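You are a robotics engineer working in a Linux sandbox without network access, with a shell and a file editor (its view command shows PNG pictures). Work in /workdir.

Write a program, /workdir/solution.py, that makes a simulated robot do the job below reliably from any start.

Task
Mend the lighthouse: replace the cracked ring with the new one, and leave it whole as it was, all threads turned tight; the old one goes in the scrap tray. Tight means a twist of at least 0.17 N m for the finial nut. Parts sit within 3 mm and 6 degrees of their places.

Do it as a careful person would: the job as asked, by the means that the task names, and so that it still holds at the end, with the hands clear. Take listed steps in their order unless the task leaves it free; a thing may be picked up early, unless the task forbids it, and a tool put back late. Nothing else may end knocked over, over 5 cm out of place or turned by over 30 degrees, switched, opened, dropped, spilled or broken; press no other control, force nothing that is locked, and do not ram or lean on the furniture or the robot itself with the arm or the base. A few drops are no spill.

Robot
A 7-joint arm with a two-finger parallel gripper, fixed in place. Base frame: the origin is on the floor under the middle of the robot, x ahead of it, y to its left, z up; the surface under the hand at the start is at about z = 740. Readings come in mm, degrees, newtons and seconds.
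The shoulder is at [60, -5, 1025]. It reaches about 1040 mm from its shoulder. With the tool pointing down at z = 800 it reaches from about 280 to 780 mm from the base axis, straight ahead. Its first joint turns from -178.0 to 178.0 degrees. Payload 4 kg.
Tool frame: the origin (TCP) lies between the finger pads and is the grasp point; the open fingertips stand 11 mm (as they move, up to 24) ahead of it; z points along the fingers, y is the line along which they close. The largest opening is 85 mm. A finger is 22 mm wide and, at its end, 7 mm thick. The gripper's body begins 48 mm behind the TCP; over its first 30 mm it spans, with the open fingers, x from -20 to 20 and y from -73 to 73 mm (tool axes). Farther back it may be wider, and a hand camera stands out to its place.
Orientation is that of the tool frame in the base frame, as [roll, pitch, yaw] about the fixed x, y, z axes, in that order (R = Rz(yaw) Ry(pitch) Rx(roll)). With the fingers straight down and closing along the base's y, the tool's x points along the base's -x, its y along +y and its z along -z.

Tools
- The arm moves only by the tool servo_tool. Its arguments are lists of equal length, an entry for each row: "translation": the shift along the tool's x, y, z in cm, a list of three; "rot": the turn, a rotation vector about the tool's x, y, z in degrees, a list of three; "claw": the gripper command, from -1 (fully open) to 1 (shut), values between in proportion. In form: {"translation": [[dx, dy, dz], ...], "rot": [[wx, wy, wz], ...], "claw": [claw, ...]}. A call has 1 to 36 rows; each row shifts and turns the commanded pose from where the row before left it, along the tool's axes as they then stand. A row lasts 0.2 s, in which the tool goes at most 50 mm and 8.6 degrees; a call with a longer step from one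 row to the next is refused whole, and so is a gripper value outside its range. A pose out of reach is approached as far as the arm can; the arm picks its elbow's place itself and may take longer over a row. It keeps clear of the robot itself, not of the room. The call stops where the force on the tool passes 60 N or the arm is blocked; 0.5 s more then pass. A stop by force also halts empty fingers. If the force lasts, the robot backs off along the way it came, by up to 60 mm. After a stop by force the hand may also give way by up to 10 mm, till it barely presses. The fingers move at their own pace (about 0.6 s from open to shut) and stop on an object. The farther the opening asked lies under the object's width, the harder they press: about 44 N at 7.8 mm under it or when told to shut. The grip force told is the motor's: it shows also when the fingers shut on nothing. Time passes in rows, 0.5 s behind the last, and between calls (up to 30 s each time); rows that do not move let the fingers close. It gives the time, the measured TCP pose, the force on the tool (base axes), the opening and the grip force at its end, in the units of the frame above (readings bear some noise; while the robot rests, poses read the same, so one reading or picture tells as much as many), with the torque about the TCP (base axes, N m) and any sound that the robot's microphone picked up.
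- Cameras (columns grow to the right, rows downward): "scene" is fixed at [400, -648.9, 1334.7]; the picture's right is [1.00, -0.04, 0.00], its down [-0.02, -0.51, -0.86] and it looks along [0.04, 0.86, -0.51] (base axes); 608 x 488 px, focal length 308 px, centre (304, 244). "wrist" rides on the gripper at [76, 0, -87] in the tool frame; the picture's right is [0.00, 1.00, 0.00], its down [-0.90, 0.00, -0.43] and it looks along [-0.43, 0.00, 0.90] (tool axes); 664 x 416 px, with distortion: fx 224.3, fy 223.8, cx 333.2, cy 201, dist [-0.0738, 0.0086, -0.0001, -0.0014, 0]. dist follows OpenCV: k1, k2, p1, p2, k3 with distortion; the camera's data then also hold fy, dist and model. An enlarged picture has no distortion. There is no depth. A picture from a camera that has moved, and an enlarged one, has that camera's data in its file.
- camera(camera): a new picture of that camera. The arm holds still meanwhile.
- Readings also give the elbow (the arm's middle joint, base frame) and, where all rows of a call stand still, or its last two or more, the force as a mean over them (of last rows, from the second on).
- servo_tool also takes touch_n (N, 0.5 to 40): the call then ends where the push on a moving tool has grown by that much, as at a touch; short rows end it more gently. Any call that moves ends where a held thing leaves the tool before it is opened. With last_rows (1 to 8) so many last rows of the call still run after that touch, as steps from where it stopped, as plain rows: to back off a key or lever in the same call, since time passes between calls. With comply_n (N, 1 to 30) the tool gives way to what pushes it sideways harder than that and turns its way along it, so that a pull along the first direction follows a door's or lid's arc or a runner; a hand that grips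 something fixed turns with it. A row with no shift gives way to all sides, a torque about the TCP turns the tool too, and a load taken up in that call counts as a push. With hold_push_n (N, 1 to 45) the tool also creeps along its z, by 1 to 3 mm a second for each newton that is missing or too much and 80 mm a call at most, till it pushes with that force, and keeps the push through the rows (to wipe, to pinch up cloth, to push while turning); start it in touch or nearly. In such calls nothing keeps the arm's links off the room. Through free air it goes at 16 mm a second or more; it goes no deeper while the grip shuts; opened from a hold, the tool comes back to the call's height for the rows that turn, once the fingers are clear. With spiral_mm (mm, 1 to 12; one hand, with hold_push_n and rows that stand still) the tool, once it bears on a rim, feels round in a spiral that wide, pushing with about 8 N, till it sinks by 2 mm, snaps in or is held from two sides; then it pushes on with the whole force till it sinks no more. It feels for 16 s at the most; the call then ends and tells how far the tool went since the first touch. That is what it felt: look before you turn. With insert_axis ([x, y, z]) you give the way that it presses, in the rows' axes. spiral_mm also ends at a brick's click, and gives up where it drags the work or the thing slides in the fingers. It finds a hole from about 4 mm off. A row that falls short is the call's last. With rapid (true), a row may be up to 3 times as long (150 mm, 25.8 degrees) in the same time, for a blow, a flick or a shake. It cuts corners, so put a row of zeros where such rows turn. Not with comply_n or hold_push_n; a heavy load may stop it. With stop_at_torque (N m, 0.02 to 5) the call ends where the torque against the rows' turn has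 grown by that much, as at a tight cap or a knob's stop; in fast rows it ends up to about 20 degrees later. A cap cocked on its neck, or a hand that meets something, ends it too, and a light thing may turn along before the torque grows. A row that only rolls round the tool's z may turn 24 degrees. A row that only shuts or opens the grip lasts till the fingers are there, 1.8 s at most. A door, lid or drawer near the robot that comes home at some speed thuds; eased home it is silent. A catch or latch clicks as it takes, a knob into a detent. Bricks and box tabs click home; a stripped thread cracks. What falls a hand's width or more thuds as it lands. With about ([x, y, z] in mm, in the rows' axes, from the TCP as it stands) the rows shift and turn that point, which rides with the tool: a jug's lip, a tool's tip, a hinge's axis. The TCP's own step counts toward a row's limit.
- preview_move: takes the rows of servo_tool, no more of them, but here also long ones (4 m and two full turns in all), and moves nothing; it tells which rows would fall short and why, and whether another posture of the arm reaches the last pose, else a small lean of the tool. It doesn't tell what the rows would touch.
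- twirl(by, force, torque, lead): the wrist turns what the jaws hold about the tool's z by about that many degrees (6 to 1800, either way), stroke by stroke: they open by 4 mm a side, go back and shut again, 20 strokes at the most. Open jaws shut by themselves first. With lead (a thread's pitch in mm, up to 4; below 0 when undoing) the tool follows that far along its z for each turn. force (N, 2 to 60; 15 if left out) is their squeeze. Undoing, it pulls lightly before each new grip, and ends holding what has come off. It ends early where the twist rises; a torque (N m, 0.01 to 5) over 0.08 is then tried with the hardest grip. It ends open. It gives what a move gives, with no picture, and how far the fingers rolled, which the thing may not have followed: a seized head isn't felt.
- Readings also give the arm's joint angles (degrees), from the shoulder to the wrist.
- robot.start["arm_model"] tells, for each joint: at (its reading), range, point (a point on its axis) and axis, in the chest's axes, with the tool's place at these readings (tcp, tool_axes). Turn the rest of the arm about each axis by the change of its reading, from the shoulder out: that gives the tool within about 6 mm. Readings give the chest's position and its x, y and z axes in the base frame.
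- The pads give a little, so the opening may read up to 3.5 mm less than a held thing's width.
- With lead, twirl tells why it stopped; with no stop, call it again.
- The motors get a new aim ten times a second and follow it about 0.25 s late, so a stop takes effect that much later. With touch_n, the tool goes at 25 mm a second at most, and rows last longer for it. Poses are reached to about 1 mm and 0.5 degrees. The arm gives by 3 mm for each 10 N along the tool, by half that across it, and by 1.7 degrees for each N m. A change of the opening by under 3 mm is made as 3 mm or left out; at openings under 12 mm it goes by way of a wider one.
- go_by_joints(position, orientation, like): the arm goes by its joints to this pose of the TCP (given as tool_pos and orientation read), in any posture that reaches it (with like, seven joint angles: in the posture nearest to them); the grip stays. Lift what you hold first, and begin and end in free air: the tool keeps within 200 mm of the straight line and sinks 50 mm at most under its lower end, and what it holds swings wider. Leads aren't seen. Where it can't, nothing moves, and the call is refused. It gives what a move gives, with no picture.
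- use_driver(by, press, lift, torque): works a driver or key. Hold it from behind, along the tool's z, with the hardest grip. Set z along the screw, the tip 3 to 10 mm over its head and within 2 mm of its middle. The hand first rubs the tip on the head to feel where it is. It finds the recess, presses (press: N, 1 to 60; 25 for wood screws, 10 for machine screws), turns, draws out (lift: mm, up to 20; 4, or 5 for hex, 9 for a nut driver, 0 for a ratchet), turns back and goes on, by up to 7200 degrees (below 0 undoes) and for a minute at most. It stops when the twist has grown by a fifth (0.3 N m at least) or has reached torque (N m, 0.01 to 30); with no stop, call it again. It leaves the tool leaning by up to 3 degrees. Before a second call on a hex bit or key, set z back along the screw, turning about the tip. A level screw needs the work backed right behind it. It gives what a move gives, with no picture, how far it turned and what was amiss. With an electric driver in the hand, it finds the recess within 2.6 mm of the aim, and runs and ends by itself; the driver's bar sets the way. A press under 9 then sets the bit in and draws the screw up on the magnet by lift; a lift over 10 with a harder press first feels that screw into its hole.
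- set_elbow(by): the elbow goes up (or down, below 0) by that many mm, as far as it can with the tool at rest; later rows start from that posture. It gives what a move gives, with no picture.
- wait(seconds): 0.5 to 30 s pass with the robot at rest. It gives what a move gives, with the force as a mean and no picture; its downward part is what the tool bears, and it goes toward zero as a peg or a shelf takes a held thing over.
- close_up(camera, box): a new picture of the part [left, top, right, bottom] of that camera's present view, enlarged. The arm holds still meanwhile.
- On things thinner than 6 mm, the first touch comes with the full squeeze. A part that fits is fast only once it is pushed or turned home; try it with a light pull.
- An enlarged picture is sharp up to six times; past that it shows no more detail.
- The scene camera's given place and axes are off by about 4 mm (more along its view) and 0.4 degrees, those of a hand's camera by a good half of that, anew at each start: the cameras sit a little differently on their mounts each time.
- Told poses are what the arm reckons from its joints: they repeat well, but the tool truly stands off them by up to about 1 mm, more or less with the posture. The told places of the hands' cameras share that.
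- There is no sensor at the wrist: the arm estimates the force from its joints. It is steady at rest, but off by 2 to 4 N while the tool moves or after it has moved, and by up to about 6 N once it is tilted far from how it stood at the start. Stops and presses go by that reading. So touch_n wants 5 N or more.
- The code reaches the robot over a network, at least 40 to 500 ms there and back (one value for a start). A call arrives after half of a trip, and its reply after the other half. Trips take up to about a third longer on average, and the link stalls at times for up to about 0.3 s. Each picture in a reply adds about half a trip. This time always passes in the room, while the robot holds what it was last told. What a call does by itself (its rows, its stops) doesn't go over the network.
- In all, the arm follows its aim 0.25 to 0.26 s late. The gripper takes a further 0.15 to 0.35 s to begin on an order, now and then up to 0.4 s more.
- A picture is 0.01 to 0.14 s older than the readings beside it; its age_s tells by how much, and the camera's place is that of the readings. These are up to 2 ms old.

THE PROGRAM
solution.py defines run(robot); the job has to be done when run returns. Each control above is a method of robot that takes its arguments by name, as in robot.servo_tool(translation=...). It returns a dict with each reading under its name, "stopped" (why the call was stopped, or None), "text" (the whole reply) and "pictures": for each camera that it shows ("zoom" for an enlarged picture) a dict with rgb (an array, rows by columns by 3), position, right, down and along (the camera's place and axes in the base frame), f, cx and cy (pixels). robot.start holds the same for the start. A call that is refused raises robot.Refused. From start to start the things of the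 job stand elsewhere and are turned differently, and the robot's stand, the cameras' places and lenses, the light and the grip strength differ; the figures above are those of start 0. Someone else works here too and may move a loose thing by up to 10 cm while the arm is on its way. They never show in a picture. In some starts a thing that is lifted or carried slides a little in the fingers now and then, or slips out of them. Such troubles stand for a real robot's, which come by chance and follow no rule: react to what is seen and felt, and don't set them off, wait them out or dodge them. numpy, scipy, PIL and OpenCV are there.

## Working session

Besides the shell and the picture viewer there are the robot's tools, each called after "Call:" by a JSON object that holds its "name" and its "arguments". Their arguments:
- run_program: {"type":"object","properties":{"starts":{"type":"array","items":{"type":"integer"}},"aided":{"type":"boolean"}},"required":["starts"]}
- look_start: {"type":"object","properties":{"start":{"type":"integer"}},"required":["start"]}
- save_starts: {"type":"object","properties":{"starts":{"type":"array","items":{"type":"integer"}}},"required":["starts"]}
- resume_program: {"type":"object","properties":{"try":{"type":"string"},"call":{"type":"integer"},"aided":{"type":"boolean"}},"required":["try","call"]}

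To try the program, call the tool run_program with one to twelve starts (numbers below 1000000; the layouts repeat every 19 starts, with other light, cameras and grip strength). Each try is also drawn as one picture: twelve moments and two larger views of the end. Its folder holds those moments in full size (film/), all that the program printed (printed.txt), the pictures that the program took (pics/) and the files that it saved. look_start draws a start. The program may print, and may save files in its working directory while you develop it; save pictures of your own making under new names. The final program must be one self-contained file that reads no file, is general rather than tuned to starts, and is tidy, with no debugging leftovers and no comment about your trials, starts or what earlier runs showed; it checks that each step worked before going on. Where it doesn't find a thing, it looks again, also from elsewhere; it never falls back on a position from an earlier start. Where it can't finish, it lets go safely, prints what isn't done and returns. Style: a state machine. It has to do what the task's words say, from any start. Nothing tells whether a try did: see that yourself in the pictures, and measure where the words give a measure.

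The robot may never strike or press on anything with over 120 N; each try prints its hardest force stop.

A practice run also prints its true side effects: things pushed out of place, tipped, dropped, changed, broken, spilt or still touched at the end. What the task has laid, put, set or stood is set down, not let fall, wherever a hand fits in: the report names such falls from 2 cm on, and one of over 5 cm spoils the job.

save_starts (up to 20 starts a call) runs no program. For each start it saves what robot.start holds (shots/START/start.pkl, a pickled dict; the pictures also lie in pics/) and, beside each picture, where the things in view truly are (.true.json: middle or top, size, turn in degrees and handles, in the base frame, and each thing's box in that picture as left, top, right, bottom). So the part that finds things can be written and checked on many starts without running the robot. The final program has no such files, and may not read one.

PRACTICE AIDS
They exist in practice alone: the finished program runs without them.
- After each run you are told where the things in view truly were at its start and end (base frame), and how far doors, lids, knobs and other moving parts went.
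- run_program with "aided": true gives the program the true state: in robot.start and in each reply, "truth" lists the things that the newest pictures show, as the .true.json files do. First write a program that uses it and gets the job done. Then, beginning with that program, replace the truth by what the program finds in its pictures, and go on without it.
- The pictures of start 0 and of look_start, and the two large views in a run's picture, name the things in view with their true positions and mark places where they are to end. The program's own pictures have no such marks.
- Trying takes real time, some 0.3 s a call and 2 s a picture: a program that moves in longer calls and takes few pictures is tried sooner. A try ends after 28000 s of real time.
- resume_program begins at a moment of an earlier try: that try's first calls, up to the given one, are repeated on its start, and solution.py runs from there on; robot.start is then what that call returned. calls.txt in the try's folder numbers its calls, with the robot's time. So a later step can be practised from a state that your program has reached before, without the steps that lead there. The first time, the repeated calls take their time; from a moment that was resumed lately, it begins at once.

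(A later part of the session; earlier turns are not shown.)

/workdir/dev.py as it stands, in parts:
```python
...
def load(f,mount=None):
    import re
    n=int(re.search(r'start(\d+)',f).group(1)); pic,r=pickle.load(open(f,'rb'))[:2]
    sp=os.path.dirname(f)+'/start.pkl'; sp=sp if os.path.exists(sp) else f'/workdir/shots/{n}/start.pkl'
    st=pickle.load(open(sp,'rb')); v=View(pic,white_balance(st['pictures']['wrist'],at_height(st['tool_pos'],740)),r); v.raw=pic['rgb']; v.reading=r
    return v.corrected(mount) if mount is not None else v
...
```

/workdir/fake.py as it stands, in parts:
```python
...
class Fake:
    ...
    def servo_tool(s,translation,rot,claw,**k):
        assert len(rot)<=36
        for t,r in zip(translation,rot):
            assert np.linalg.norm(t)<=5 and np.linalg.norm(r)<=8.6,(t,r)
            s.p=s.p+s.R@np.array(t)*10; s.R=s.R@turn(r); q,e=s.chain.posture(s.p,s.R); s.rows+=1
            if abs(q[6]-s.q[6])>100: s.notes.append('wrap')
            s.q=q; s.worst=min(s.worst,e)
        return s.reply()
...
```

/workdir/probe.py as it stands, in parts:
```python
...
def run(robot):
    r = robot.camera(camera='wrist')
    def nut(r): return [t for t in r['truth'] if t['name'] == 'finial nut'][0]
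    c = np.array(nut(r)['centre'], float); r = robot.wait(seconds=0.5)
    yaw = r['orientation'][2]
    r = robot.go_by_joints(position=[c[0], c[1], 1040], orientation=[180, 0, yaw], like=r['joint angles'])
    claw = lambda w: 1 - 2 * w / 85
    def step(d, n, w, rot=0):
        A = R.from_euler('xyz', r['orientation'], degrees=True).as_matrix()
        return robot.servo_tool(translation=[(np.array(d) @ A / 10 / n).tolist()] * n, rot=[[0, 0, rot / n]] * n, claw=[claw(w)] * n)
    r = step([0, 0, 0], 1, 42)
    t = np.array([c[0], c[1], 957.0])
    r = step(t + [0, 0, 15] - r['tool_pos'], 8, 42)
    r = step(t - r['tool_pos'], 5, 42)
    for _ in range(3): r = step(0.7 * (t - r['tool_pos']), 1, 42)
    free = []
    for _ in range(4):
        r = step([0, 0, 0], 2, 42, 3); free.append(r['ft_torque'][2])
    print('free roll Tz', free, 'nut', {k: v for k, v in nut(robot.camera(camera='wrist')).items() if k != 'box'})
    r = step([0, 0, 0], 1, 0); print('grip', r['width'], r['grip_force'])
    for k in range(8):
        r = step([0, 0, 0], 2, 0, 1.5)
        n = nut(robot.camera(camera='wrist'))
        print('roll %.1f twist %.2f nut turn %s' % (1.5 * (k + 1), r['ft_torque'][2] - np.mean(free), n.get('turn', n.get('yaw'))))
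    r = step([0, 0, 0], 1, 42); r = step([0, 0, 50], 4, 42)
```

```bash
cd /workdir && for f in runs/00[5-9]*/printed.txt runs/010*/printed.txt; do echo "## $f"; tail -n 22 $f | cut -c1-210; done | head -150
```

```text
## runs/005_start0/printed.txt
   time_s: 6.8 / tool_pos: [449.9, -200.1, 1200.1] / orientation: [-179.8, -0.1, 0.1] / ft_force: [-1.1, 0.6, 0.0] / ft_torque: [-0.05, -0.11, 0.1] / width: 85.1 / grip_force: 0.0
   time_s: 12.1 / tool_pos: [449.9, -199.7, 1200.0] / orientation: [-179.8, -0.1, -89.7] / ft_force: [-0.9, 0.7, -0.7] / ft_torque: [-0.05, -0.07, -0.01] / width: 85.1 / grip_force: 0.0
   time_s: 22.1 / tool_pos: [649.7, 266.0, 1020.7] / orientation: [-179.9, 0.1, 145.1] / ft_force: [-0.1, 0.2, -1.5] / ft_torque: [0.04, 0.15, 0.18] / width: 85.1 / grip_force: 0.0
there |t 22.1 [649.7, 266.0, 1020.7] [-179.9, 0.1, 145.1] F [-0.1, 0.2, -1.5] T [0.04, 0.15, 0.18] w 85.1 0.0 None
corr |t 22.9 [649.8, 266.1, 1019.5] [-179.8, 0.0, 145.0] F [0.1, 0.0, -1.2] T [0.03, 0.14, 0.12] w 85.1 0.1 None
corr |t 23.6 [650.0, 265.5, 1020.2] [179.7, -0.2, 145.0] F [0.1, -0.2, -1.0] T [0.12, 0.2, 0.04] w 85.1 0.1 None
corr |t 24.6 [650.6, 266.4, 1019.5] [-179.9, 0.1, 145.0] F [-0.1, 0.2, -0.6] T [0.04, 0.12, 0.1] w 85.1 0.0 None
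0.2 |t 25.3 [650.6, 266.2, 1019.1] [-179.8, 0.0, 145.0] F [-0.1, 0.3, -0.9] T [0.02, 0.13, 0.1] w 85.1 0.2 None
0.2 |t 26.1 [649.5, 266.5, 1019.8] [-179.9, 0.1, 145.0] F [0.1, 0.4, -0.9] T [-0.03, 0.1, 0.04] w 85.1 0.1 None
0.2 |t 26.8 [649.6, 266.5, 1019.5] [-179.8, 0.0, 145.0] F [0.1, 0.5, -0.8] T [-0.03, 0.11, 0.05] w 85.1 0.1 None
0 |t 27.6 [649.6, 266.5, 1019.4] [-179.8, 0.0, 145.0] F [0.3, 0.5, -0.9] T [-0.03, 0.12, 0.04] w 85.1 0.0 None
0 |t 28.4 [649.6, 266.5, 1019.5] [-179.8, 0.0, 145.0] F [0.3, 0.5, -1.0] T [-0.03, 0.12, 0.06] w 85.1 0.1 None
g40 |t 29.7 [649.6, 266.5, 1019.6] [-179.8, 0.0, 145.0] F [0.2, 0.4, -0.8] T [-0.02, 0.12, 0.04] w 40.7 0.1 None
down |t 31.1 [651.0, 265.6, 955.2] [179.6, 0.2, 145.0] F [0.4, -0.2, -0.9] T [0.02, 0.09, 0.14] w 40.7 0.0 None
down |t 31.8 [649.6, 267.1, 955.3] [-179.7, 0.0, 145.0] F [0.3, -0.6, -1.3] T [0.16, 0.09, 0.07] w 40.7 0.1 None
   time_s: 94.6 / tool_pos: [649.7, 266.1, 957.1] / orientation: [-179.7, 0.5, -174.6] / ft_force: [-0.4, -0.1, 0.1] / mean force: [-0.24, -0.15, 0.1] / ft_torque: [0.01, -0.06, 0.03] / width: 37.7 / grip_force
    finial nut [650.0, 266.0, 944.0] yaw 131.0 tilt 0
## runs/006_start0/printed.txt
   time_s: 12.3 / tool_pos: [650.4, 265.9, 1000.2] / orientation: [-179.9, 0.0, -29.8] / ft_force: [-1.0, 0.8, -0.3] / ft_torque: [-0.12, -0.16, 0.02] / width: 39.6 / grip_force: 0.1
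down |t 13.8 [649.4, 265.7, 955.0] [-179.9, 0.0, -30.3] F [0.3, 0.9, -0.1] T [-0.2, 0.13, 0.11] w 39.6 0.1 None
   time_s: 83.4 / tool_pos: [650.0, 265.9, 958.2] / orientation: [-179.7, 0.3, -169.8] / ft_force: [-1.1, 0.7, -0.7] / mean force: [-1.09, 0.71, -0.9] / ft_torque: [-0.07, -0.18, 0.08] / width: 36.3 / grip_forc
    finial nut [650.0, 266.0, 945.0] yaw -48.0 tilt 0
   time_s: 153.8 / tool_pos: [650.3, 265.5, 960.5] / orientation: [179.6, 0.2, -169.7] / ft_force: [0.1, 0.1, -0.6] / mean force: [-0.02, 0.18, -0.54] / ft_torque: [-0.06, -0.07, 0.01] / width: 37.7 / grip_forc
    finial nut [650.0, 266.0, 947.0] yaw -48.0 tilt 0
   time_s: 221.8 / tool_pos: [650.0, 265.3, 967.8] / orientation: [180.0, -0.4, -170.1] / ft_force: [0.4, -0.9, -0.7] / ft_torque: [-0.03, 0.16, 0.03] / width: 24.8 / grip_force: 43.6 / fingers rolled: -720.0 /
    finial nut [650.0, 265.0, 954.0] yaw -49.0 tilt 1
up |t 223.1 [650.2, 265.3, 998.7] [-180.0, -0.3, -170.1] F [1.4, -0.6, -0.6] T [-0.01, 0.32, -0.03] w 24.8 22.8 None
## runs/007_start2/printed.txt
roll |t 8.4 [519.1, 200.0, 1050.5] [-179.9, 0.3, -120.4] F [0.5, 0.8, -0.8] T [0.08, 0.4, -0.07] w 85.2 0.1 None
[60.8, 41.4, 77.8, 72.7, -40.7, 94.9, -111.6]
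roll |t 13.1 [519.5, 200.5, 1050.8] [179.9, 0.3, 168.4] F [-1.3, 1.3, -1.4] T [0.1, -0.12, 0.07] w 85.2 0.1 None
[-9.2, 42.4, -71.0, 69.4, 39.9, 92.8, 115.1]
roll |t 17.9 [519.8, 200.3, 1050.0] [-179.8, 0.1, -120.1] F [0.2, -0.7, -1.0] T [0.27, 0.02, 0.06] w 85.2 0.1 None
[59.8, 39.6, 73.4, 72.5, -37.7, 93.1, -113.6]
roll |t 20.3 [519.8, 199.4, 1050.0] [-180.0, -0.5, 24.3] F [0.3, 1.4, -0.2] T [0.02, 0.07, 0.07] w 85.2 0.1 None
[2.6, 30.9, -37.2, 70.3, 18.3, 84.0, -13.2]
[-44.7, 21.5, -67.6, 108.0, -6.7, 30.6, 43.0]
 |t 22.3 [519.7, 201.1, 1050.8] [179.8, -39.9, 53.7] F [0.5, 1.3, -2.6] T [-0.06, 0.08, 0.13] w 85.2 0.1 None
40 0 27.1
[[-0.4, -0.1, 0.3, -0.2, 0.6, 0.1], [0.5, -0.2, -0.9, 0.3, -0.2, 0.1], [-0.4, 0.4, 0.4, -0.1, 0.1, -0.3], [0.7, -0.8, -0.1, -0.1, 0.1, 0.2], [-0.9, 0.9, -0.4, -0.1, 0.1, 0.2], [-0.1, -0.5, 0.0, -0.0, -0.4, -0.4
40 3 35.5
[[0.6, 0.0, 0.7, -0.0, 0.1, 0.3], [-0.5, -0.1, -0.5, -0.1, 0.1, 0.2], [-0.1, 0.3, 0.4, 0.5, 0.1, -0.3], [0.0, -0.1, -0.2, -0.1, 0.1, -0.3], [0.4, -0.2, -0.1, -0.0, 0.1, 0.3], [-0.2, 0.6, 0.3, -0.1, -0.4, 0.2]]
3 0 42.7
[[0.1, -0.4, 0.0, -0.2, 0.1, -0.3], [-0.1, -0.5, -0.3, -0.1, 0.1, 0.2], [-0.1, 0.4, 0.3, 0.4, 0.2, -0.3], [0.2, 0.1, -0.5, -0.1, -0.3, 0.2], [0.0, 0.4, 0.3, -0.1, 0.2, -0.2], [0.5, -0.1, -0.1, -0.1, -0.1, 0.3]]
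1 0 56.3
[[-1.2, -0.1, 0.1, -0.1, -0.1, -0.2], [0.3, -0.3, -0.2, -0.1, -0.1, -0.2], [0.0, 0.3, 0.3, 0.3, -0.1, 0.2], [0.0, 0.4, 0.2, -0.1, 0.2, 0.1], [-0.2, 0.6, -0.2, -0.1, 0.2, 0.1], [0.3, -0.4, -0.3, -0.0, -0.1, -0.3
0.3 0 92.2
[[-0.2, -0.5, 0.1, -0.0, -0.2, 0.3], [1.0, -0.7, -0.1, -0.0, -0.1, -0.2], [0.5, -0.5, 0.2, 0.5, 0.0, 0.3], [0.3, -0.2, 0.3, 0.0, 0.0, -0.2], [0.3, -0.5, 0.5, 0.0, 0.0, 0.3], [0.0, -0.4, -0.9, -0.0, -0.0, -0.2]]
[[0.2, -0.3, 0.0], [0.2, -0.4, 0.0], [0.0, 0.6, 1.3], [0.1, -0.4, -0.8], [-0.5, 0.1, -0.3], [-0.5, 0.0, -0.3], [0.4, -0.1, 0.2], [0.4, -0.1, 0.3]]
[[0.4, -0.1, 0.3], [-0.2, 0.1, -0.4], [-0.2, 0.2, -0.4], [-0.2, 0.2, -0.4], [-0.2, 0.2, -0.4], [-0.1, 0.2, 0.8], [-0.4, 0.1, -0.3], [-0.4, 0.0, -0.3]]
## runs/007_start5/printed.txt
roll |t 8.8 [520.9, 199.1, 1050.0] [-179.8, 0.3, -120.2] F [-0.7, 0.7, 0.0] T [-0.02, -0.03, -0.07] w 85.2 0.1 None
[175.4, -31.7, 134.5, 72.2, 22.2, 84.5, -158.6]
roll |t 14.1 [520.7, 199.6, 1050.2] [179.5, 0.1, 168.3] F [-2.4, -0.4, -0.1] T [0.04, -0.4, -0.16] w 85.2 0.1 None
[167.5, -62.2, 71.6, 72.4, 66.8, 113.5, 98.9]
roll |t 19.3 [520.3, 199.4, 1051.0] [-179.6, 0.3, -119.8] F [0.8, 0.8, -0.6] T [0.06, 0.22, -0.02] w 85.2 0.0 None
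[175.2, -31.6, 133.8, 72.3, 22.6, 84.6, -158.7]
roll |t 22.2 [520.8, 199.6, 1050.5] [180.0, -0.4, 24.2] F [0.6, -0.7, -0.2] T [0.15, 0.08, -0.11] w 85.2 0.1 None
[164.9, -50.6, 90.4, 72.5, 52.1, 100.4, -36.7]
[134.3, -62.9, 64.9, 110.9, 69.9, 63.6, -23.1]
 |t 24.2 [519.7, 199.4, 1049.8] [-179.7, -40.0, 53.7] F [1.1, 0.0, 1.1] T [-0.12, 0.03, 0.05] w 85.2 0.0 None
40 0 29.0
[[0.6, 0.2, -0.2, 0.1, 0.1, -0.1], [-0.3, 0.2, -0.3, 0.1, -0.4, -0.1], [-0.4, 0.5, -0.2, -0.4, 0.1, -0.1], [0.3, 0.1, 0.4, 0.1, 0.2, 0.4], [-0.5, 0.2, 0.1, 0.2, -0.3, 0.1], [0.3, -0.6, -0.3, 0.1, 0.3, 0.1]]
40 3 37.3
[[-0.5, 0.2, 0.5, -0.3, -0.1, -0.3], [0.9, -0.3, 0.1, 0.2, -0.1, 0.2], [-0.5, 0.5, -0.5, -0.1, -0.1, -0.1], [0.3, -0.6, 0.6, -0.1, -0.1, -0.1], [-0.7, 0.5, -0.5, -0.1, -0.1, -0.1], [0.6, -0.5, 0.1, -0.1, 0.4, 0
3 0 44.5
[[-0.6, 0.1, 0.5, 0.4, -0.1, -0.2], [0.8, 0.3, -0.1, -0.1, -0.1, 0.3], [-0.7, 0.2, -0.1, -0.1, -0.1, -0.1], [0.4, -0.2, 0.0, -0.1, 0.5, -0.1], [-0.3, -0.1, -0.8, 0.3, -0.1, 0.3], [0.8, 0.4, 0.6, -0.1, -0.1, -0.
1 0 58.5
[[0.0, 0.1, 0.1, -0.1, -0.1, -0.2], [0.3, -0.7, -0.2, -0.1, -0.1, 0.3], [-0.4, 0.2, -0.6, 0.1, 0.2, -0.0], [-0.1, 0.0, 0.2, 0.2, 0.2, 0.1], [-0.6, 0.2, -0.7, -0.2, -0.1, 0.1], [0.3, -0.1, 0.0, -0.2, -0.1, 0.0]]
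0.3 0 94.3
[[0.3, -1.4, 0.6, 0.3, -0.1, 0.0], [0.6, -0.3, 0.3, -0.2, -0.1, -0.5], [-0.4, -1.1, 0.0, -0.2, 0.2, 0.4], [0.0, -0.8, -0.4, 0.2, 0.2, -0.0], [-0.4, -1.0, 0.2, 0.2, -0.2, 0.0], [0.7, 0.2, -0.2, -0.3, -0.3, -0.0]
[[0.2, -0.3, -0.2], [0.1, -0.5, 0.0], [-0.9, 0.2, 0.0], [0.7, 0.0, 0.8], [0.8, -0.2, -0.2], [-0.3, 0.7, -0.1], [-0.4, -0.2, -0.1], [-0.4, -0.1, -0.1]]
[[-0.4, -0.1, -0.1], [-0.4, -0.1, -0.1], [1.0, -0.2, 0.1], [-0.2, -0.2, 0.0], [-0.4, 0.5, -0.3], [-0.2, -0.3, -0.1], [-0.2, -0.3, -0.2], [0.7, 0.7, -0.1]]
## runs/007_start9/printed.txt
roll |t 4.3 [459.6, 32.5, 1106.0] [179.9, 0.2, 131.7] F [0.8, -0.1, 1.7] T [0.06, 0.12, 0.09] w 85.1 0.1 None
[51.0, 52.8, 119.8, 83.5, -51.2, 117.3, -175.7]
roll |t 9.0 [459.5, 31.7, 1106.4] [179.6, -0.2, 59.9] F [1.1, 0.2, 1.0] T [-0.08, 0.13, 0.05] w 85.1 0.0 None
[-41.9, 25.6, -73.1, 80.7, 24.7, 90.8, 31.0]
roll |t 13.7 [459.2, 32.9, 1106.9] [179.8, 0.4, 131.6] F [-1.6, -0.8, 0.6] T [0.04, -0.21, 0.01] w 85.1 0.0 None
[51.1, 53.0, 120.4, 83.6, -51.5, 117.6, -175.6]
roll |t 16.3 [459.7, 31.8, 1106.4] [-179.6, -0.1, -83.9] F [0.8, -2.2, -0.7] T [0.42, 0.21, 0.11] w 85.1 0.0 None
[19.6, 11.6, 19.4, 82.7, -3.8, 85.9, -84.3]
[-7.2, 10.4, -16.0, 109.1, -41.9, 38.8, 74.1]
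 |t 20.7 [520.4, 200.6, 1049.8] [-179.9, -40.1, 53.6] F [-0.6, -3.7, -0.7] T [0.4, -0.13, 0.3] w 85.1 0.0 None
40 0 25.6
[[0.4, 0.5, -0.2, -0.3, -0.2, 0.0], [0.2, -1.1, 0.0, 0.2, 0.1, 0.0], [-0.7, -0.1, 0.0, 0.2, 0.1, 0.0], [0.1, 0.2, 0.2, -0.3, -0.2, 0.1], [0.2, 0.1, -0.5, 0.2, 0.1, -0.4], [0.0, 0.1, 0.4, -0.3, -0.2, 0.0]]
40 3 34.2
[[-0.2, 0.0, 0.2, 0.2, 0.1, 0.1], [-0.1, 0.3, -0.3, 0.2, 0.1, 0.1], [0.2, -0.3, 0.6, -0.2, -0.1, 0.1], [-0.2, -0.2, -0.5, -0.2, -0.1, 0.1], [0.1, 0.0, 0.4, 0.2, 0.1, -0.4], [0.1, -0.1, -0.2, 0.2, 0.1, 0.0]]
3 0 41.6
[[0.0, 0.0, -0.4, -0.5, 0.3, 0.1], [-0.1, -0.2, 0.3, 0.3, 0.0, 0.0], [-0.1, 0.2, -0.1, -0.3, -0.2, 0.1], [0.3, -0.5, 0.0, 0.2, -0.1, -0.4], [0.1, -0.1, -0.5, 0.2, 0.1, 0.0], [0.0, 0.7, 0.4, -0.2, -0.3, 0.1]]
1 0 56.2
[[-0.1, 0.3, 0.0, -0.1, 0.2, 0.1], [-0.5, 0.3, 0.7, -0.1, 0.2, 0.2], [0.2, 0.0, -0.2, 0.2, -0.1, -0.3], [0.6, 0.2, 0.6, 0.1, -0.2, 0.1], [0.5, -0.4, -0.2, -0.1, 0.2, 0.1], [-0.3, -0.2, 0.3, -0.1, 0.2, 0.1]]
0.3 0 91.5
[[-1.2, -0.8, 0.6, 0.2, -0.3, -0.4], [-0.9, -0.4, 0.0, 0.2, -0.3, 0.1], [-0.6, -0.4, 0.4, -0.1, 0.2, 0.1], [-0.9, -0.3, -0.7, -0.1, 0.2, 0.1], [-0.9, -0.5, 0.8, 0.2, -0.2, 0.1], [-0.6, -0.5, -0.5, 0.3, 0.4, 0.0
[[-0.3, 0.9, -0.5], [0.1, -0.1, 0.4], [0.4, -0.3, -0.4], [0.3, -0.1, 0.6], [-0.4, 0.9, 0.3], [-0.7, -0.9, -0.5], [0.4, 1.3, -0.4], [0.3, -0.4, -0.2]]
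[[0.3, -0.4, -0.3], [0.3, -0.4, -0.2], [0.1, -0.4, 0.7], [0.5, -0.2, -0.2], [-0.3, 0.8, -0.3], [0.4, -0.4, -0.1], [0.3, -0.3, 0.0], [-0.3, 0.8, -0.1]]
## runs/008_start0/printed.txt
    lantern roof [450.0, 261.0, 750.0] yaw -91.0 tilt 0
gallery |t 267.4 [650.5, 266.0, 897.0] [-179.8, -0.2, 23.9] F [0.2, -0.8, -0.1] T [0.06, 0.12, 0.13] w 58.1 16.5 None
lifted |t 269.9 [650.1, 265.8, 979.6] [180.0, 0.5, 23.9] F [-0.3, -0.6, -1.0] T [0.05, -0.04, 0.11] w 58.1 16.7 None
    lamp gallery [650.0, 266.0, 972.0] yaw -90.0 tilt 1
    lantern glass [650.0, 266.0, 979.0] yaw -90.0 tilt 1
put lamp gallery |t 275.5 [451.1, 169.9, 763.1] [179.8, 0.2, 23.9] F [-0.3, -0.1, 0.6] T [-0.03, 0.06, 0.1] w 58.1 17.2 stopped in row 8: the force on the tool changed by as much as was asked; the commanded pos
    lamp gallery [451.0, 170.0, 755.0] yaw -90.0 tilt 0
band |t 293.2 [644.9, 266.8, 873.6] [179.7, -39.1, -10.2] F [-0.9, -1.0, -1.0] T [0.16, -0.05, 0.13] w 44.4 16.7 None
lifted |t 296.2 [645.6, 266.9, 981.5] [179.7, -39.1, -9.7] F [-2.2, -1.3, -2.2] T [0.26, -0.43, 0.23] w 43.7 19.2 None
    narrow band [651.0, 266.0, 964.0] yaw -89.0 tilt 0
put narrow band |t 301.7 [464.7, 431.6, 770.8] [180.0, -38.9, -10.0] F [-1.4, -1.2, 1.1] T [0.2, -0.04, 0.2] w 43.7 19.4 stopped in row 5: the force on the tool changed by as much as was asked; the commanded po
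    narrow band [470.0, 431.0, 753.0] yaw -89.0 tilt 0
down |t 315.3 [645.1, 267.3, 847.3] [179.8, -38.8, -9.5] F [-2.7, -0.2, -0.2] T [0.14, -0.18, 0.22] w 64.8 0.0 None
old |t 316.5 [645.2, 267.2, 847.4] [179.8, -38.8, -9.5] F [-2.7, -0.3, -0.2] T [0.11, -0.2, 0.22] w 48.5 16.7 None
lifted |t 320.1 [645.0, 267.1, 981.2] [180.0, -39.1, -10.2] F [-0.6, -0.9, -0.9] T [0.29, -0.09, 0.02] w 48.5 17.0 None
    cracked ring [650.0, 267.0, 969.0] yaw -90.0 tilt 0
put cracked ring |t 325.6 [571.2, 441.6, 769.3] [-179.9, -38.9, -9.9] F [-2.0, -1.0, -0.6] T [0.05, -0.25, 0.1] w 48.5 16.7 stopped in row 8: the force on the tool changed by as much as was asked; the commanded
    cracked ring [576.0, 441.0, 757.0] yaw -90.0 tilt 0
new |t 339.8 [503.7, 65.9, 765.9] [-180.0, -39.0, -10.1] F [-0.9, 0.5, -0.2] T [0.03, -0.08, 0.02] w 48.8 21.4 None
    ring [651.0, 266.0, 958.0] yaw -139.0 tilt 1
insert |t 346.9 [645.8, 266.7, 965.2] [-179.8, -39.4, -9.8] F [-2.5, -1.0, 0.2] T [0.22, -0.16, 0.0] w 48.5 19.8 stopped in row 4: the force on the tool changed by as much as was asked; the commanded pose now l
    ring [649.0, 266.0, 835.0] yaw -125.0 tilt 0
## runs/009_start0/printed.txt
## runs/009_start1/printed.txt
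## runs/009_start11/printed.txt
## runs/009_start13/printed.txt
## runs/009_start15/printed.txt
## runs/009_start17/printed.txt
## runs/009_start3/printed.txt
## runs/009_start4/printed.txt
## runs/009_start5/printed.txt
## runs/009_start7/printed.txt
## runs/009_start8/printed.txt
## runs/009_start9/printed.txt
## runs/010_start0/printed.txt
## runs/010_start1/printed.txt
## runs/010_start13/printed.txt
```

```bash
cd /workdir && for f in runs/011_start0/log.txt runs/012_start0/log.txt; do echo "## $f"; tail -n 60 $f | cut -c1-200; done; tail -n 45 runs/012_start0/solution.py
```

```text
## runs/011_start0/log.txt
start |t 223.1 [650.0, 265.2, 998.9] [180.0, -0.3, -170.1] F [1.4, -0.6, -0.6] T [-0.01, 0.32, -0.03] w 24.8 23.1 None
[17.2, 55.2, -29.2, 30.9, 23.7, 97.3, 158.1]
    finial nut [650.0, 265.0, 985.0] yaw -49.0 tilt 1
    finial nut [650.0, 267.0, 961.0] yaw -49.0 tilt 1
touch |t 228.7 [650.0, 265.9, 963.0] [-179.8, -0.2, -170.0] F [-0.3, -0.2, -0.1] T [0.09, 0.13, 0.11] w 24.8 22.8 stopped in row 8: the force on the tool changed by as much as was asked; the commanded
    finial nut [650.0, 266.0, 948.0] yaw -49.0 tilt 0
   time_s: 295.8 / tool_pos: [650.5, 266.4, 959.5] / orientation: [179.7, 0.2, -120.6] / ft_force: [0.0, -0.9, -0.8] / mean force: [0.1, -0.99, -0.85] / ft_torque: [0.19, -0.11, 0.22] / width: 37.7 / 
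[31.0, 52.9, 22.4, 40.4, -18.1, 89.1, -137.2]
    finial nut [650.0, 266.0, 946.0] yaw 2.0 tilt 0
   time_s: 357.0 / tool_pos: [649.8, 265.7, 957.5] / orientation: [-179.9, 0.4, -140.3] / ft_force: [0.2, -0.9, -1.0] / mean force: [0.12, -0.85, -0.98] / ft_torque: [0.08, 0.11, 0.16] / width: 37.7 /
[32.4, 52.6, 25.7, 42.1, -20.2, 88.0, -155.8]
    finial nut [650.0, 266.0, 944.0] yaw -18.0 tilt 0
   time_s: 408.2 / tool_pos: [649.7, 265.7, 956.6] / orientation: [-179.3, 0.0, -1.7] / ft_force: [-0.7, 0.0, -1.3] / mean force: [-0.84, -0.01, -1.22] / ft_torque: [-0.07, 0.11, 0.15] / width: 36.6 /
[23.8, 51.9, -0.1, 41.4, -0.6, 86.3, -25.5]
    finial nut [650.0, 266.0, 942.0] yaw -48.0 tilt 0
   time_s: 421.3 / tool_pos: [649.9, 265.9, 956.6] / orientation: [-179.5, -0.1, -16.4] / ft_force: [1.1, 1.2, -1.1] / mean force: [1.21, 1.24, -1.15] / ft_torque: [-0.15, 0.24, 0.17] / width: 37.7 / 
    finial nut [650.0, 266.0, 942.0] yaw -49.0 tilt 0
## runs/012_start0/log.txt
roll -1 hand -7.9 Tz -0.05 w 24.8 43.6 nut -39.0 []
roll -1 hand -7.2 Tz 0.01 w 24.8 43.9 nut -39.0 []
roll -1 hand -5.9 Tz 0.01 w 24.8 44.0 nut -38.0 []
roll -1 hand -5.1 Tz -0.01 w 24.8 44.0 nut -37.0 []
roll -1 hand -3.9 Tz -0.12 w 24.8 44.0 nut -36.0 []
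roll -1 hand -3.1 Tz -0.1 w 24.8 43.6 nut -35.0 []
roll -1 hand -1.8 Tz -0.2 w 24.8 43.2 nut -34.0 []
roll -1 hand -1.0 Tz -0.17 w 24.8 43.3 nut -33.0 []
roll -1 hand 0.0 Tz -0.15 w 24.8 44.4 nut -32.0 []
roll -1 hand 1.2 Tz -0.04 w 24.8 43.7 nut -31.0 []
roll -1 hand 2.0 Tz -0.04 w 24.4 43.6 nut -30.0 []
roll -1 hand 3.2 Tz 0.0 w 24.4 44.3 nut -29.0 []
roll -1 hand 4.1 Tz 0.07 w 24.4 44.1 nut -28.0 []
roll -1 hand 5.0 Tz 0.11 w 24.4 43.4 nut -28.0 []
roll -1 hand 6.1 Tz 0.13 w 24.4 44.0 nut -26.0 []
roll -1 hand 7.2 Tz 0.24 w 24.4 43.7 nut -25.0 []
roll -1 hand 8.2 Tz 0.2 w 24.4 43.5 nut -24.0 []
roll -1 hand 9.1 Tz 0.1 w 24.4 43.2 nut -24.0 []
roll -1 hand 10.1 Tz 0.07 w 24.4 44.3 nut -23.0 []
again
roll 2 hand 8.7 Tz 0.08 w 24.4 43.6 nut -24.0 []
roll 2 hand 6.5 Tz 0.14 w 24.4 43.9 nut -26.0 []
roll 2 hand 4.4 Tz 0.25 w 24.4 43.8 nut -28.0 []
roll 2 hand 2.6 Tz 0.28 w 24.4 43.9 nut -30.0 []
roll 2 hand 0.7 Tz 0.21 w 24.4 43.3 nut -32.0 []
roll 2 hand -1.3 Tz 0.19 w 24.4 43.8 nut -34.0 []
roll 2 hand -3.4 Tz 0.23 w 24.4 43.8 nut -36.0 []
roll 2 hand -5.2 Tz 0.26 w 24.8 43.9 nut -37.0 []
roll 2 hand -7.4 Tz 0.36 w 24.8 43.5 nut -40.0 []
roll 2 hand -9.1 Tz 0.37 w 24.8 44.1 nut -41.0 []
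roll 2 hand -11.2 Tz 0.38 w 24.8 43.8 nut -43.0 []
roll 2 hand -13.4 Tz 0.33 w 24.8 44.1 nut -45.0 []
roll 2 hand -15.0 Tz 0.3 w 24.8 44.1 nut -47.0 []
roll 2 hand -17.1 Tz 0.31 w 24.8 43.8 nut -49.0 []
roll 2 hand -19.0 Tz 0.46 w 24.8 43.6 nut -49.0 []
roll 2 hand -20.9 Tz 0.55 w 24.8 43.8 nut -49.0 []
roll 2 hand -23.1 Tz 0.62 w 24.8 43.4 nut -49.0 []
roll 2 hand -25.0 Tz 0.55 w 24.8 44.0 nut -49.0 []
roll 2 hand -27.0 Tz 0.45 w 24.8 43.1 nut -49.0 []
roll 2 hand -28.9 Tz 0.39 w 24.8 44.0 nut -49.0 []
roll 2 hand -31.2 Tz 0.37 w 24.8 43.6 nut -49.0 []
roll 2 hand -33.3 Tz 0.25 w 24.8 43.8 nut -49.0 []
roll 2 hand -35.0 Tz 0.21 w 24.8 43.9 nut -49.0 []
roll 2 hand -37.0 Tz 0.37 w 24.4 44.0 nut -49.0 []
roll 2 hand -38.9 Tz 0.37 w 24.4 44.0 nut -49.0 []
roll 2 hand -40.8 Tz 0.47 w 24.8 44.1 nut -49.0 []
roll 2 hand -42.8 Tz 0.59 w 24.8 43.6 nut -49.0 []
roll 2 hand -44.8 Tz 0.66 w 24.8 43.3 nut -49.0 []
roll 2 hand -47.2 Tz 0.62 w 24.8 43.8 nut -49.0 []
roll 2 hand -49.2 Tz 0.58 w 24.8 44.2 nut -49.0 []
roll 2 hand -51.0 Tz 0.39 w 24.8 43.7 nut -49.0 []
roll 2 hand -52.9 Tz 0.26 w 24.8 43.9 nut -49.0 []
roll 2 hand -55.2 Tz 0.29 w 24.8 43.6 nut -49.0 []
roll 2 hand -57.4 Tz 0.17 w 24.8 43.8 nut -49.0 []
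roll 2 hand -59.2 Tz 0.31 w 24.4 44.0 nut -49.0 []
roll 2 hand -61.0 Tz 0.35 w 24.4 43.3 nut -49.0 []
roll 2 hand -63.1 Tz 0.26 w 24.8 43.8 nut -49.0 []
roll 2 hand -64.9 Tz 0.47 w 24.8 43.4 nut -49.0 []
roll 2 hand -66.7 Tz 0.5 w 24.8 43.8 nut -49.0 []
roll 2 hand -69.1 Tz 0.37 w 24.8 43.9 nut -49.0 []
    r=a.call('close_up',camera=cam,box=[int(max(0,u-h)),int(max(0,v-h)),int(min(W,u+h+1)),int(min(H,v+h+1))])
    if name: a.save(name,r,'zoom')
    return r
def tr(r,*names):
    t=truth(r)
    for n in names:
        if n in t: print('   ',n,t[n].get('centre'),'yaw',t[n]['yaw'],'tilt',t[n].get('tilt'))
def brief(r):
    print('  ',' / '.join(l for l in r['text'].split('\n') if not l.startswith(('chest','elbow','joint'))))
def hand(h,t=0): return down(h+180,-t)
def tip(w): return 11+np.sqrt(57.15**2-(w/2-5.3)**2)-43.4
def settle(a,p,R,tol=0.45):
    for i in range(6):
        e=np.array(p)-a.p
        if np.linalg.norm(e)<tol: break
        a.move(a.p+0.6*e,R if i==0 else a.R)
def devstart(robot,n):
    s=pickle.load(open('/workdir/shots/%d/start.pkl'%n,'rb'))
    class P: pass
    class W:
        start=s
        def __getattr__(self,k): return getattr(robot,k)
    w=W(); a=Arm(w); a.last=robot.start
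    return a,Kin(s)
import sys
def run(robot):
    sys.stdout=open('log.txt','w',buffering=1)
    a,k=devstart(robot,0)
    c=np.array([650,266,0.]); Z=lambda z:c+[0,0,z]
    def yaw(): return truth(zoom(a,'wrist',Z(945),70))['finial nut']['yaw']
    def roll(d,n=1):
        r=a.call('servo_tool',translation=[[0,0,0]]*(n+2),rot=[[0,0,d/n]]*n+[[0,0,0]]*2,claw=[a.claw]*(n+2))
        print('roll',d,'hand',r['orientation'][2],'Tz',r['ft_torque'][2],'w',r['width'],r['grip_force'],'nut',yaw(),[l for l in r['text'].split('\n') if 'heard' in l or 'stopped' in l]); return r
    a.grip(38)
    print('free'); 
    for d in (2,2,2,-2,-2,-2,2,2): roll(d)
    a.grip(0); a.show('shut')
    for i in range(14): roll(1)
    print('back')
    for i in range(30): roll(-1)
    print('again')
    for i in range(40):
        r=roll(2)
        if 'heard' in r['text']: break
    a.grip(38); a.move(a.p+[0,0,60])
```

```bash
cd /workdir && python - <<'E'
s=open('probe.py').read()
i=s.index("    free = []")
s=s[:i]+'''    def sweep(w):
        nonlocal r
        r = step([0, 0, 0], 1, w); g = r['grip_force']; out = []
        for k in range(24):
            A = R.from_euler('xyz', r['orientation'], degrees=True).as_matrix()
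            r = robot.servo_tool(translation=[[0, 0, 0]] * 3, rot=[[0, 0, 3], [0, 0, 0], [0, 0, 0]], claw=[claw(w)] * 3)
            out.append(r['ft_torque'][2])
        r = step([0, 0, 0], 1, 42); n = nut(robot.camera(camera='wrist'))['yaw']
        r = step([0, 0, 0], 10, 42, -72)
        print('opening', w, 'grip', g, 'nut', n, 'mean %.3f' % np.mean(out[2:]), out)
        return np.array(out[2:])
    print('nut', nut(robot.camera(camera='wrist'))['yaw'])
    a, b, c2, d = sweep(42), sweep(15), sweep(42), sweep(0)
    free = (a + c2) / 2
    for x in (b, d): print('twist %.3f +- %.3f' % ((x - free).mean(), (x - free).std() / np.sqrt(len(x))))
    r = step([0, 0, 50], 4, 42)
'''
open('probe.py','w').write(s)
E
cp probe.py solution.py
```

```text
(no output)
```

Call:
{"name": "resume_program", "arguments": {"try": "030_start220", "call": 369, "aided": true}}

```text
start 220: the program ran to its end; ended at 1071 s after 123 calls; force stops 0; side effects: none; picture: runs/032_start220/film.png
truly, at the start (base frame, mm): tower foot middle [550.0, 166.0, 783.0], turned -90.0 degrees; wide band middle [550.0, 166.0, 809.0], turned -90.0 degrees; ring middle [631.0, -45.0, 753.0], turned 168.0 degrees; narrow band middle [550.0, 166.0, 861.0], turned -90.0 degrees; lamp gallery middle [550.0, 166.0, 889.0], turned -90.0 degrees; lantern glass middle [550.0, 166.0, 897.0], turned -90.0 degrees; lantern roof middle [550.0, 166.0, 920.0], turned -90.0 degrees; finial nut middle [550.0, 166.0, 942.0], turned -90.0 degrees; cracked ring middle [550.0, 166.0, 835.0], turned -90.0 degrees; scrap tray top [605.0, 376.0, 744.0], turned -63.0 degrees; rock base middle [550.0, 150.0, 839.0], turned -90.0 degrees
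truly, at the end (base frame, mm): tower foot middle [550.0, 167.0, 783.0], turned -91.0 degrees; wide band middle [551.0, 167.0, 809.0], turned -91.0 degrees; ring middle [550.0, 167.0, 835.0], turned 175.0 degrees; narrow band middle [550.0, 168.0, 861.0], turned -90.0 degrees; lamp gallery middle [551.0, 167.0, 889.0], turned -90.0 degrees; lantern glass middle [551.0, 167.0, 897.0], turned -91.0 degrees; lantern roof middle [551.0, 167.0, 920.0], turned -90.0 degrees; finial nut middle [550.0, 167.0, 942.0], turned -32.0 degrees; cracked ring middle [605.0, 376.0, 757.0], turned -99.0 degrees; scrap tray top [605.0, 376.0, 744.0], turned -63.0 degrees; rock base middle [550.0, 151.0, 839.0], turned -91.0 degrees; scrap tray middle [605.0, 376.0, 751.0], turned -63.0 degrees; leaflet middle [799.0, -147.0, 873.0], turned -93.0 degrees
nut -24.0
opening 42 grip 0.1 nut -24.0 mean -0.041 [0.14, 0.1, 0.07, 0.08, 0.03, -0.06, -0.05, -0.04, 0.02, -0.02, -0.11, -0.11, -0.08, -0.1, -0.12, -0.11, 0.03, 0.01, 0.06, 0.06, -0.13, -0.17, -0.09, -0.07]
opening 15 grip 30.2 nut -28.0 mean 0.081 [0.25, 0.16, 0.05, -0.11, -0.04, -0.04, -0.04, 0.08, 0.1, 0.12, 0.09, 0.16, 0.11, 0.11, 0.15, 0.15, 0.22, 0.2, 0.16, 0.1, 0.01, -0.03, 0.11, 0.12]
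opening 42 grip 0.1 nut -28.0 mean -0.047 [-0.03, -0.03, -0.01, 0.0, 0.0, 0.05, 0.03, 0.03, 0.02, 0.03, -0.04, -0.05, -0.08, -0.17, -0.26, -0.12, -0.14, -0.01, -0.06, -0.08, -0.02, -0.03, -0.03, -0.1]
opening 0 grip 33.4 nut -32.0 mean 0.225 [0.15, 0.22, 0.25, 0.26, 0.21, 0.19, 0.14, 0.26, 0.24, 0.31, 0.27, 0.22, 0.22, 0.23, 0.21, 0.22, 0.35, 0.29, 0.3, 0.29, 0.21, 0.2, 0.05, 0.04]
twist 0.125 +- 0.025
twist 0.270 +- 0.017
```

```bash
cd /workdir && head -n 36 runs/012_start0/log.txt | cut -c1-120; echo; for d in runs/026_*; do python - "$d" <<'E'
import sys,glob,pickle,re
d=sys.argv[1]; L=open(d+'/log.txt').read(); i=L.rindex('tighten finial'); seg=L[i:]
out=[]
for l in seg.split('\n'):
    m=re.search(r'\[(\d+)\] (see finial nut|fit crown|fit finial)',l)
    if m:
        T=pickle.load(open(f'{d}/v{int(m[1]):03d}.pkl','rb'))[3]; out.append('yaw %.0f'%T['finial nut']['yaw'])
    m=re.search(r'fingers rolled: (\S+)(.*)',l)
    if m: out.append('[%s%s]'%(m[1],' T' if 'twist' in m[2] else ''))
print(d[-3:],' '.join(out))
E
done
```

```text
free
roll 2 hand -3.7 Tz 0.14 w 36.6 0.1 nut -48.0 []
roll 2 hand -5.5 Tz 0.17 w 36.6 0.1 nut -48.0 []
roll 2 hand -7.4 Tz 0.19 w 36.6 0.0 nut -48.0 []
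roll -2 hand -5.6 Tz 0.19 w 36.6 0.1 nut -48.0 []
roll -2 hand -3.8 Tz 0.02 w 36.6 0.0 nut -48.0 []
roll -2 hand -1.5 Tz 0.13 w 36.6 0.1 nut -48.0 []
roll 2 hand -3.5 Tz 0.26 w 36.6 0.1 nut -48.0 []
roll 2 hand -5.8 Tz 0.18 w 36.6 0.1 nut -48.0 []
shut |t 420.4 [649.6, 265.9, 957.2] [-179.3, -0.1, -5.8] F [1.3, -0.3, -1.1] T [-0.07, 0.3, 0.14] w 24.8 44.1 None
roll 1 hand -6.0 Tz 0.4 w 24.8 43.6 nut -49.0 []
roll 1 hand -7.1 Tz 0.4 w 24.8 44.0 nut -49.0 []
roll 1 hand -8.1 Tz 0.33 w 24.8 43.9 nut -49.0 []
roll 1 hand -9.2 Tz 0.31 w 24.8 43.7 nut -49.0 []
roll 1 hand -10.4 Tz 0.23 w 24.8 43.7 nut -49.0 []
roll 1 hand -11.2 Tz 0.25 w 24.8 43.7 nut -49.0 []
roll 1 hand -12.4 Tz 0.31 w 24.8 43.8 nut -49.0 []
roll 1 hand -13.1 Tz 0.41 w 24.8 44.0 nut -49.0 []
roll 1 hand -14.3 Tz 0.56 w 24.4 43.5 nut -49.0 []
roll 1 hand -14.9 Tz 0.56 w 24.4 43.7 nut -49.0 []
roll 1 hand -16.0 Tz 0.51 w 24.4 44.1 nut -49.0 []
roll 1 hand -17.1 Tz 0.47 w 24.4 43.7 nut -49.0 []
roll 1 hand -18.0 Tz 0.48 w 24.8 43.2 nut -49.0 []
roll 1 hand -18.9 Tz 0.56 w 24.8 43.5 nut -49.0 []
back
roll -1 hand -18.9 Tz 0.27 w 24.8 43.9 nut -49.0 []
roll -1 hand -18.3 Tz 0.02 w 24.8 43.8 nut -49.0 []
roll -1 hand -17.2 Tz -0.07 w 24.8 43.9 nut -48.0 []
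roll -1 hand -16.1 Tz -0.03 w 24.8 43.5 nut -47.0 []
roll -1 hand -14.9 Tz -0.09 w 24.8 43.9 nut -46.0 []
roll -1 hand -14.3 Tz -0.04 w 24.8 43.7 nut -45.0 []
roll -1 hand -13.1 Tz -0.02 w 24.8 43.8 nut -44.0 []
roll -1 hand -12.0 Tz 0.02 w 24.8 44.0 nut -43.0 []
roll -1 hand -10.9 Tz -0.02 w 24.8 44.2 nut -42.0 []
roll -1 hand -10.3 Tz 0.0 w 24.8 43.8 nut -42.0 []
roll -1 hand -9.1 Tz -0.05 w 24.8 43.1 nut -40.0 []

121 yaw 155 [850.0] yaw 26 [710.0] yaw 38 [720.0] yaw 37 [63.0 T] yaw -21 [1.0 T] yaw -23 yaw -23
122 yaw 67 [850.0] yaw -63 [720.0] yaw -63 [720.0] yaw -63 [62.0 T] yaw -108 [1.0 T] yaw -113 yaw -113
123 yaw 155 [860.0] yaw 16 [720.0] yaw 16 [720.0] yaw 16 [53.0 T] yaw -12 [2.0 T] yaw -22 yaw -22
124 yaw 149 [850.0] yaw 20 [720.0] yaw 19 [720.0] yaw 19 [21.0 T] yaw -21 [1.0 T] yaw -26 yaw -27
125 yaw 153 [860.0] yaw 13 [720.0] yaw 15 [720.0] yaw 16 [29.0 T] yaw -24 [2.0 T] yaw -28 yaw -28
126 yaw 151 [860.0] yaw 11 [720.0] yaw 11 [720.0] yaw 12 [41.0 T] yaw -19 [42.0 T] yaw -28 yaw -29
127 yaw -23 [840.0] yaw -143 [720.0] yaw -143 [710.0] yaw -133 [73.0 T] yaw 159 [1.0 T] yaw 156 yaw 156
128 yaw 152 [860.0] yaw 13 [720.0] yaw 14 [720.0] yaw 16 [27.0 T] yaw -18 [2.0 T] yaw -32 yaw -33
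129 yaw 156 [860.0] yaw 16 [720.0] yaw 16 [720.0] yaw 16 [21.0 T] yaw -18 [2.0 T] yaw -23 yaw -24
130 yaw 161 [860.0] yaw 20 [720.0] yaw 21 [720.0] yaw 21 [11.0 T] yaw -9 [2.0 T] yaw -15 yaw -19
131 yaw 150 [850.0] yaw 21 [720.0] yaw 21 [720.0] yaw 21 [28.0 T] yaw -25 [1.0 T] yaw -29 yaw -29
132 yaw 142 [850.0] yaw 11 [720.0] yaw 11 [720.0] yaw 11 [55.0 T] yaw -33 [1.0 T] yaw -38 yaw -38
```

```bash
cd /workdir && python - <<'E'
s=open('probe.py').read()
i=s.index("    def sweep(w)")
s=s[:i]+'''    def rest(w, n=3): return robot.servo_tool(translation=[[0, 0, 0]] * n, rot=[[0, 0, 0]] * n, claw=[claw(w)] * n)
    def trial(w, by):
        nonlocal r
        r = rest(w, 1); g = r['grip_force']; t0 = r['ft_torque'][2]
        n = int(abs(by) / 3) + 1
        r = step([0, 0, 0], n, w, by); t1 = r['ft_torque'][2]; y1 = r['orientation'][2]
        r = rest(w); t2 = r['ft_torque'][2]
        r = rest(36, 1); t3 = r['ft_torque'][2]; y3 = r['orientation'][2]
        print('w %d grip %.0f roll %d: Tz %.2f %.2f %.2f open %.2f held %.2f give %.1f nut %s' % (w, g, by, t0, t1, t2, t3, t1 - t3, y1 - y3, nut(robot.camera(camera='wrist'))['yaw']))
    for _ in range(3): trial(15, 5)
    for _ in range(3): trial(0, 5)
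    for _ in range(8): trial(0, -6)
    r = step([0, 0, 0], 4, 36, -24)
    for _ in range(12): trial(0, 6)
    r = step([0, 0, 0], 8, 36, -48)
    for _ in range(3): trial(0, 24)
    r = step([0, 0, 50], 4, 42)
'''
open('probe.py','w').write(s)
E
cp probe.py solution.py
```

```text
(no output)
```

Call:
{"name": "resume_program", "arguments": {"try": "030_start220", "call": 369, "aided": true}}

```text
start 220: the program ran to its end; ended at 1084 s after 157 calls; force stops 0; side effects: none; picture: runs/033_start220/film.png
truly, at the start (base frame, mm): tower foot middle [550.0, 166.0, 783.0], turned -90.0 degrees; wide band middle [550.0, 166.0, 809.0], turned -90.0 degrees; ring middle [631.0, -45.0, 753.0], turned 168.0 degrees; narrow band middle [550.0, 166.0, 861.0], turned -90.0 degrees; lamp gallery middle [550.0, 166.0, 889.0], turned -90.0 degrees; lantern glass middle [550.0, 166.0, 897.0], turned -90.0 degrees; lantern roof middle [550.0, 166.0, 920.0], turned -90.0 degrees; finial nut middle [550.0, 166.0, 942.0], turned -90.0 degrees; cracked ring middle [550.0, 166.0, 835.0], turned -90.0 degrees; scrap tray top [605.0, 376.0, 744.0], turned -63.0 degrees; rock base middle [550.0, 150.0, 839.0], turned -90.0 degrees
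truly, at the end (base frame, mm): tower foot middle [550.0, 167.0, 783.0], turned -90.0 degrees; wide band middle [551.0, 167.0, 809.0], turned -90.0 degrees; ring middle [550.0, 166.0, 835.0], turned 176.0 degrees; narrow band middle [550.0, 167.0, 861.0], turned -90.0 degrees; lamp gallery middle [551.0, 167.0, 889.0], turned -90.0 degrees; lantern glass middle [551.0, 167.0, 897.0], turned -90.0 degrees; lantern roof middle [550.0, 166.0, 920.0], turned -90.0 degrees; finial nut middle [550.0, 167.0, 942.0], turned -26.0 degrees; cracked ring middle [605.0, 376.0, 757.0], turned -99.0 degrees; scrap tray top [605.0, 376.0, 744.0], turned -63.0 degrees; rock base middle [550.0, 151.0, 839.0], turned -90.0 degrees; scrap tray middle [605.0, 376.0, 751.0], turned -63.0 degrees; leaflet middle [799.0, -147.0, 873.0], turned -93.0 degrees
w 15 grip 30 roll 5: Tz 0.04 0.33 0.22 open 0.09 held 0.24 give 0.7 nut -24.0
w 15 grip 30 roll 5: Tz 0.04 0.15 -0.01 open -0.05 held 0.20 give 0.7 nut -25.0
w 15 grip 30 roll 5: Tz -0.08 0.13 -0.02 open -0.05 held 0.18 give 0.1 nut -25.0
w 0 grip 34 roll 5: Tz -0.06 0.11 -0.03 open -0.05 held 0.16 give 0.1 nut -25.0
w 0 grip 34 roll 5: Tz -0.08 0.15 0.01 open -0.12 held 0.27 give 0.3 nut -25.0
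w 0 grip 34 roll 5: Tz -0.06 0.10 0.04 open -0.04 held 0.14 give 0.2 nut -25.0
w 0 grip 34 roll -6: Tz 0.01 -0.30 -0.19 open -0.17 held -0.13 give -0.2 nut -25.0
w 0 grip 34 roll -6: Tz -0.23 -0.34 -0.13 open -0.08 held -0.26 give -0.8 nut -24.0
w 0 grip 34 roll -6: Tz -0.04 -0.24 -0.15 open -0.01 held -0.23 give -0.5 nut -19.0
w 0 grip 33 roll -6: Tz -0.07 -0.23 -0.06 open 0.00 held -0.23 give -0.2 nut -13.0
w 0 grip 33 roll -6: Tz 0.04 -0.11 0.05 open 0.05 held -0.16 give -0.7 nut -7.0
w 0 grip 34 roll -6: Tz 0.02 -0.04 0.08 open 0.12 held -0.16 give -0.1 nut -1.0
w 0 grip 34 roll -6: Tz 0.06 -0.03 0.06 open 0.05 held -0.08 give -0.1 nut 5.0
w 0 grip 34 roll -6: Tz -0.02 0.08 0.13 open 0.16 held -0.08 give -0.1 nut 11.0
w 0 grip 34 roll 6: Tz -0.18 0.00 -0.10 open -0.12 held 0.12 give 0.1 nut 5.0
w 0 grip 34 roll 6: Tz -0.13 -0.12 -0.27 open -0.21 held 0.09 give 0.1 nut -1.0
w 0 grip 34 roll 6: Tz -0.18 -0.07 -0.14 open -0.19 held 0.12 give 0.2 nut -5.0
w 0 grip 33 roll 6: Tz -0.17 0.11 0.07 open -0.10 held 0.21 give 0.2 nut -9.0
w 0 grip 34 roll 6: Tz -0.16 0.23 0.09 open -0.03 held 0.26 give 0.3 nut -13.0
w 0 grip 34 roll 6: Tz -0.09 0.23 0.14 open -0.17 held 0.40 give 0.9 nut -17.0
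w 0 grip 34 roll 6: Tz -0.23 0.10 -0.05 open -0.18 held 0.28 give 0.8 nut -21.0
w 0 grip 34 roll 6: Tz -0.23 0.00 -0.18 open -0.22 held 0.22 give 0.7 nut -22.0
w 0 grip 34 roll 6: Tz -0.13 -0.01 -0.06 open -0.17 held 0.16 give 0.4 nut -22.0
w 0 grip 34 roll 6: Tz -0.19 0.02 -0.02 open -0.11 held 0.13 give 0.1 nut -22.0
w 0 grip 34 roll 6: Tz -0.06 0.35 0.15 open 0.04 held 0.31 give 0.3 nut -23.0
w 0 grip 34 roll 6: Tz 0.08 0.28 0.17 open 0.07 held 0.21 give 0.2 nut -23.0
w 0 grip 34 roll 24: Tz -0.02 0.09 -0.10 open -0.17 held 0.26 give 0.7 nut -24.0
w 0 grip 34 roll 24: Tz -0.12 0.16 0.08 open -0.06 held 0.22 give 0.2 nut -25.0
w 0 grip 34 roll 24: Tz -0.03 0.25 0.11 open 0.04 held 0.21 give 0.2 nut -26.0
```

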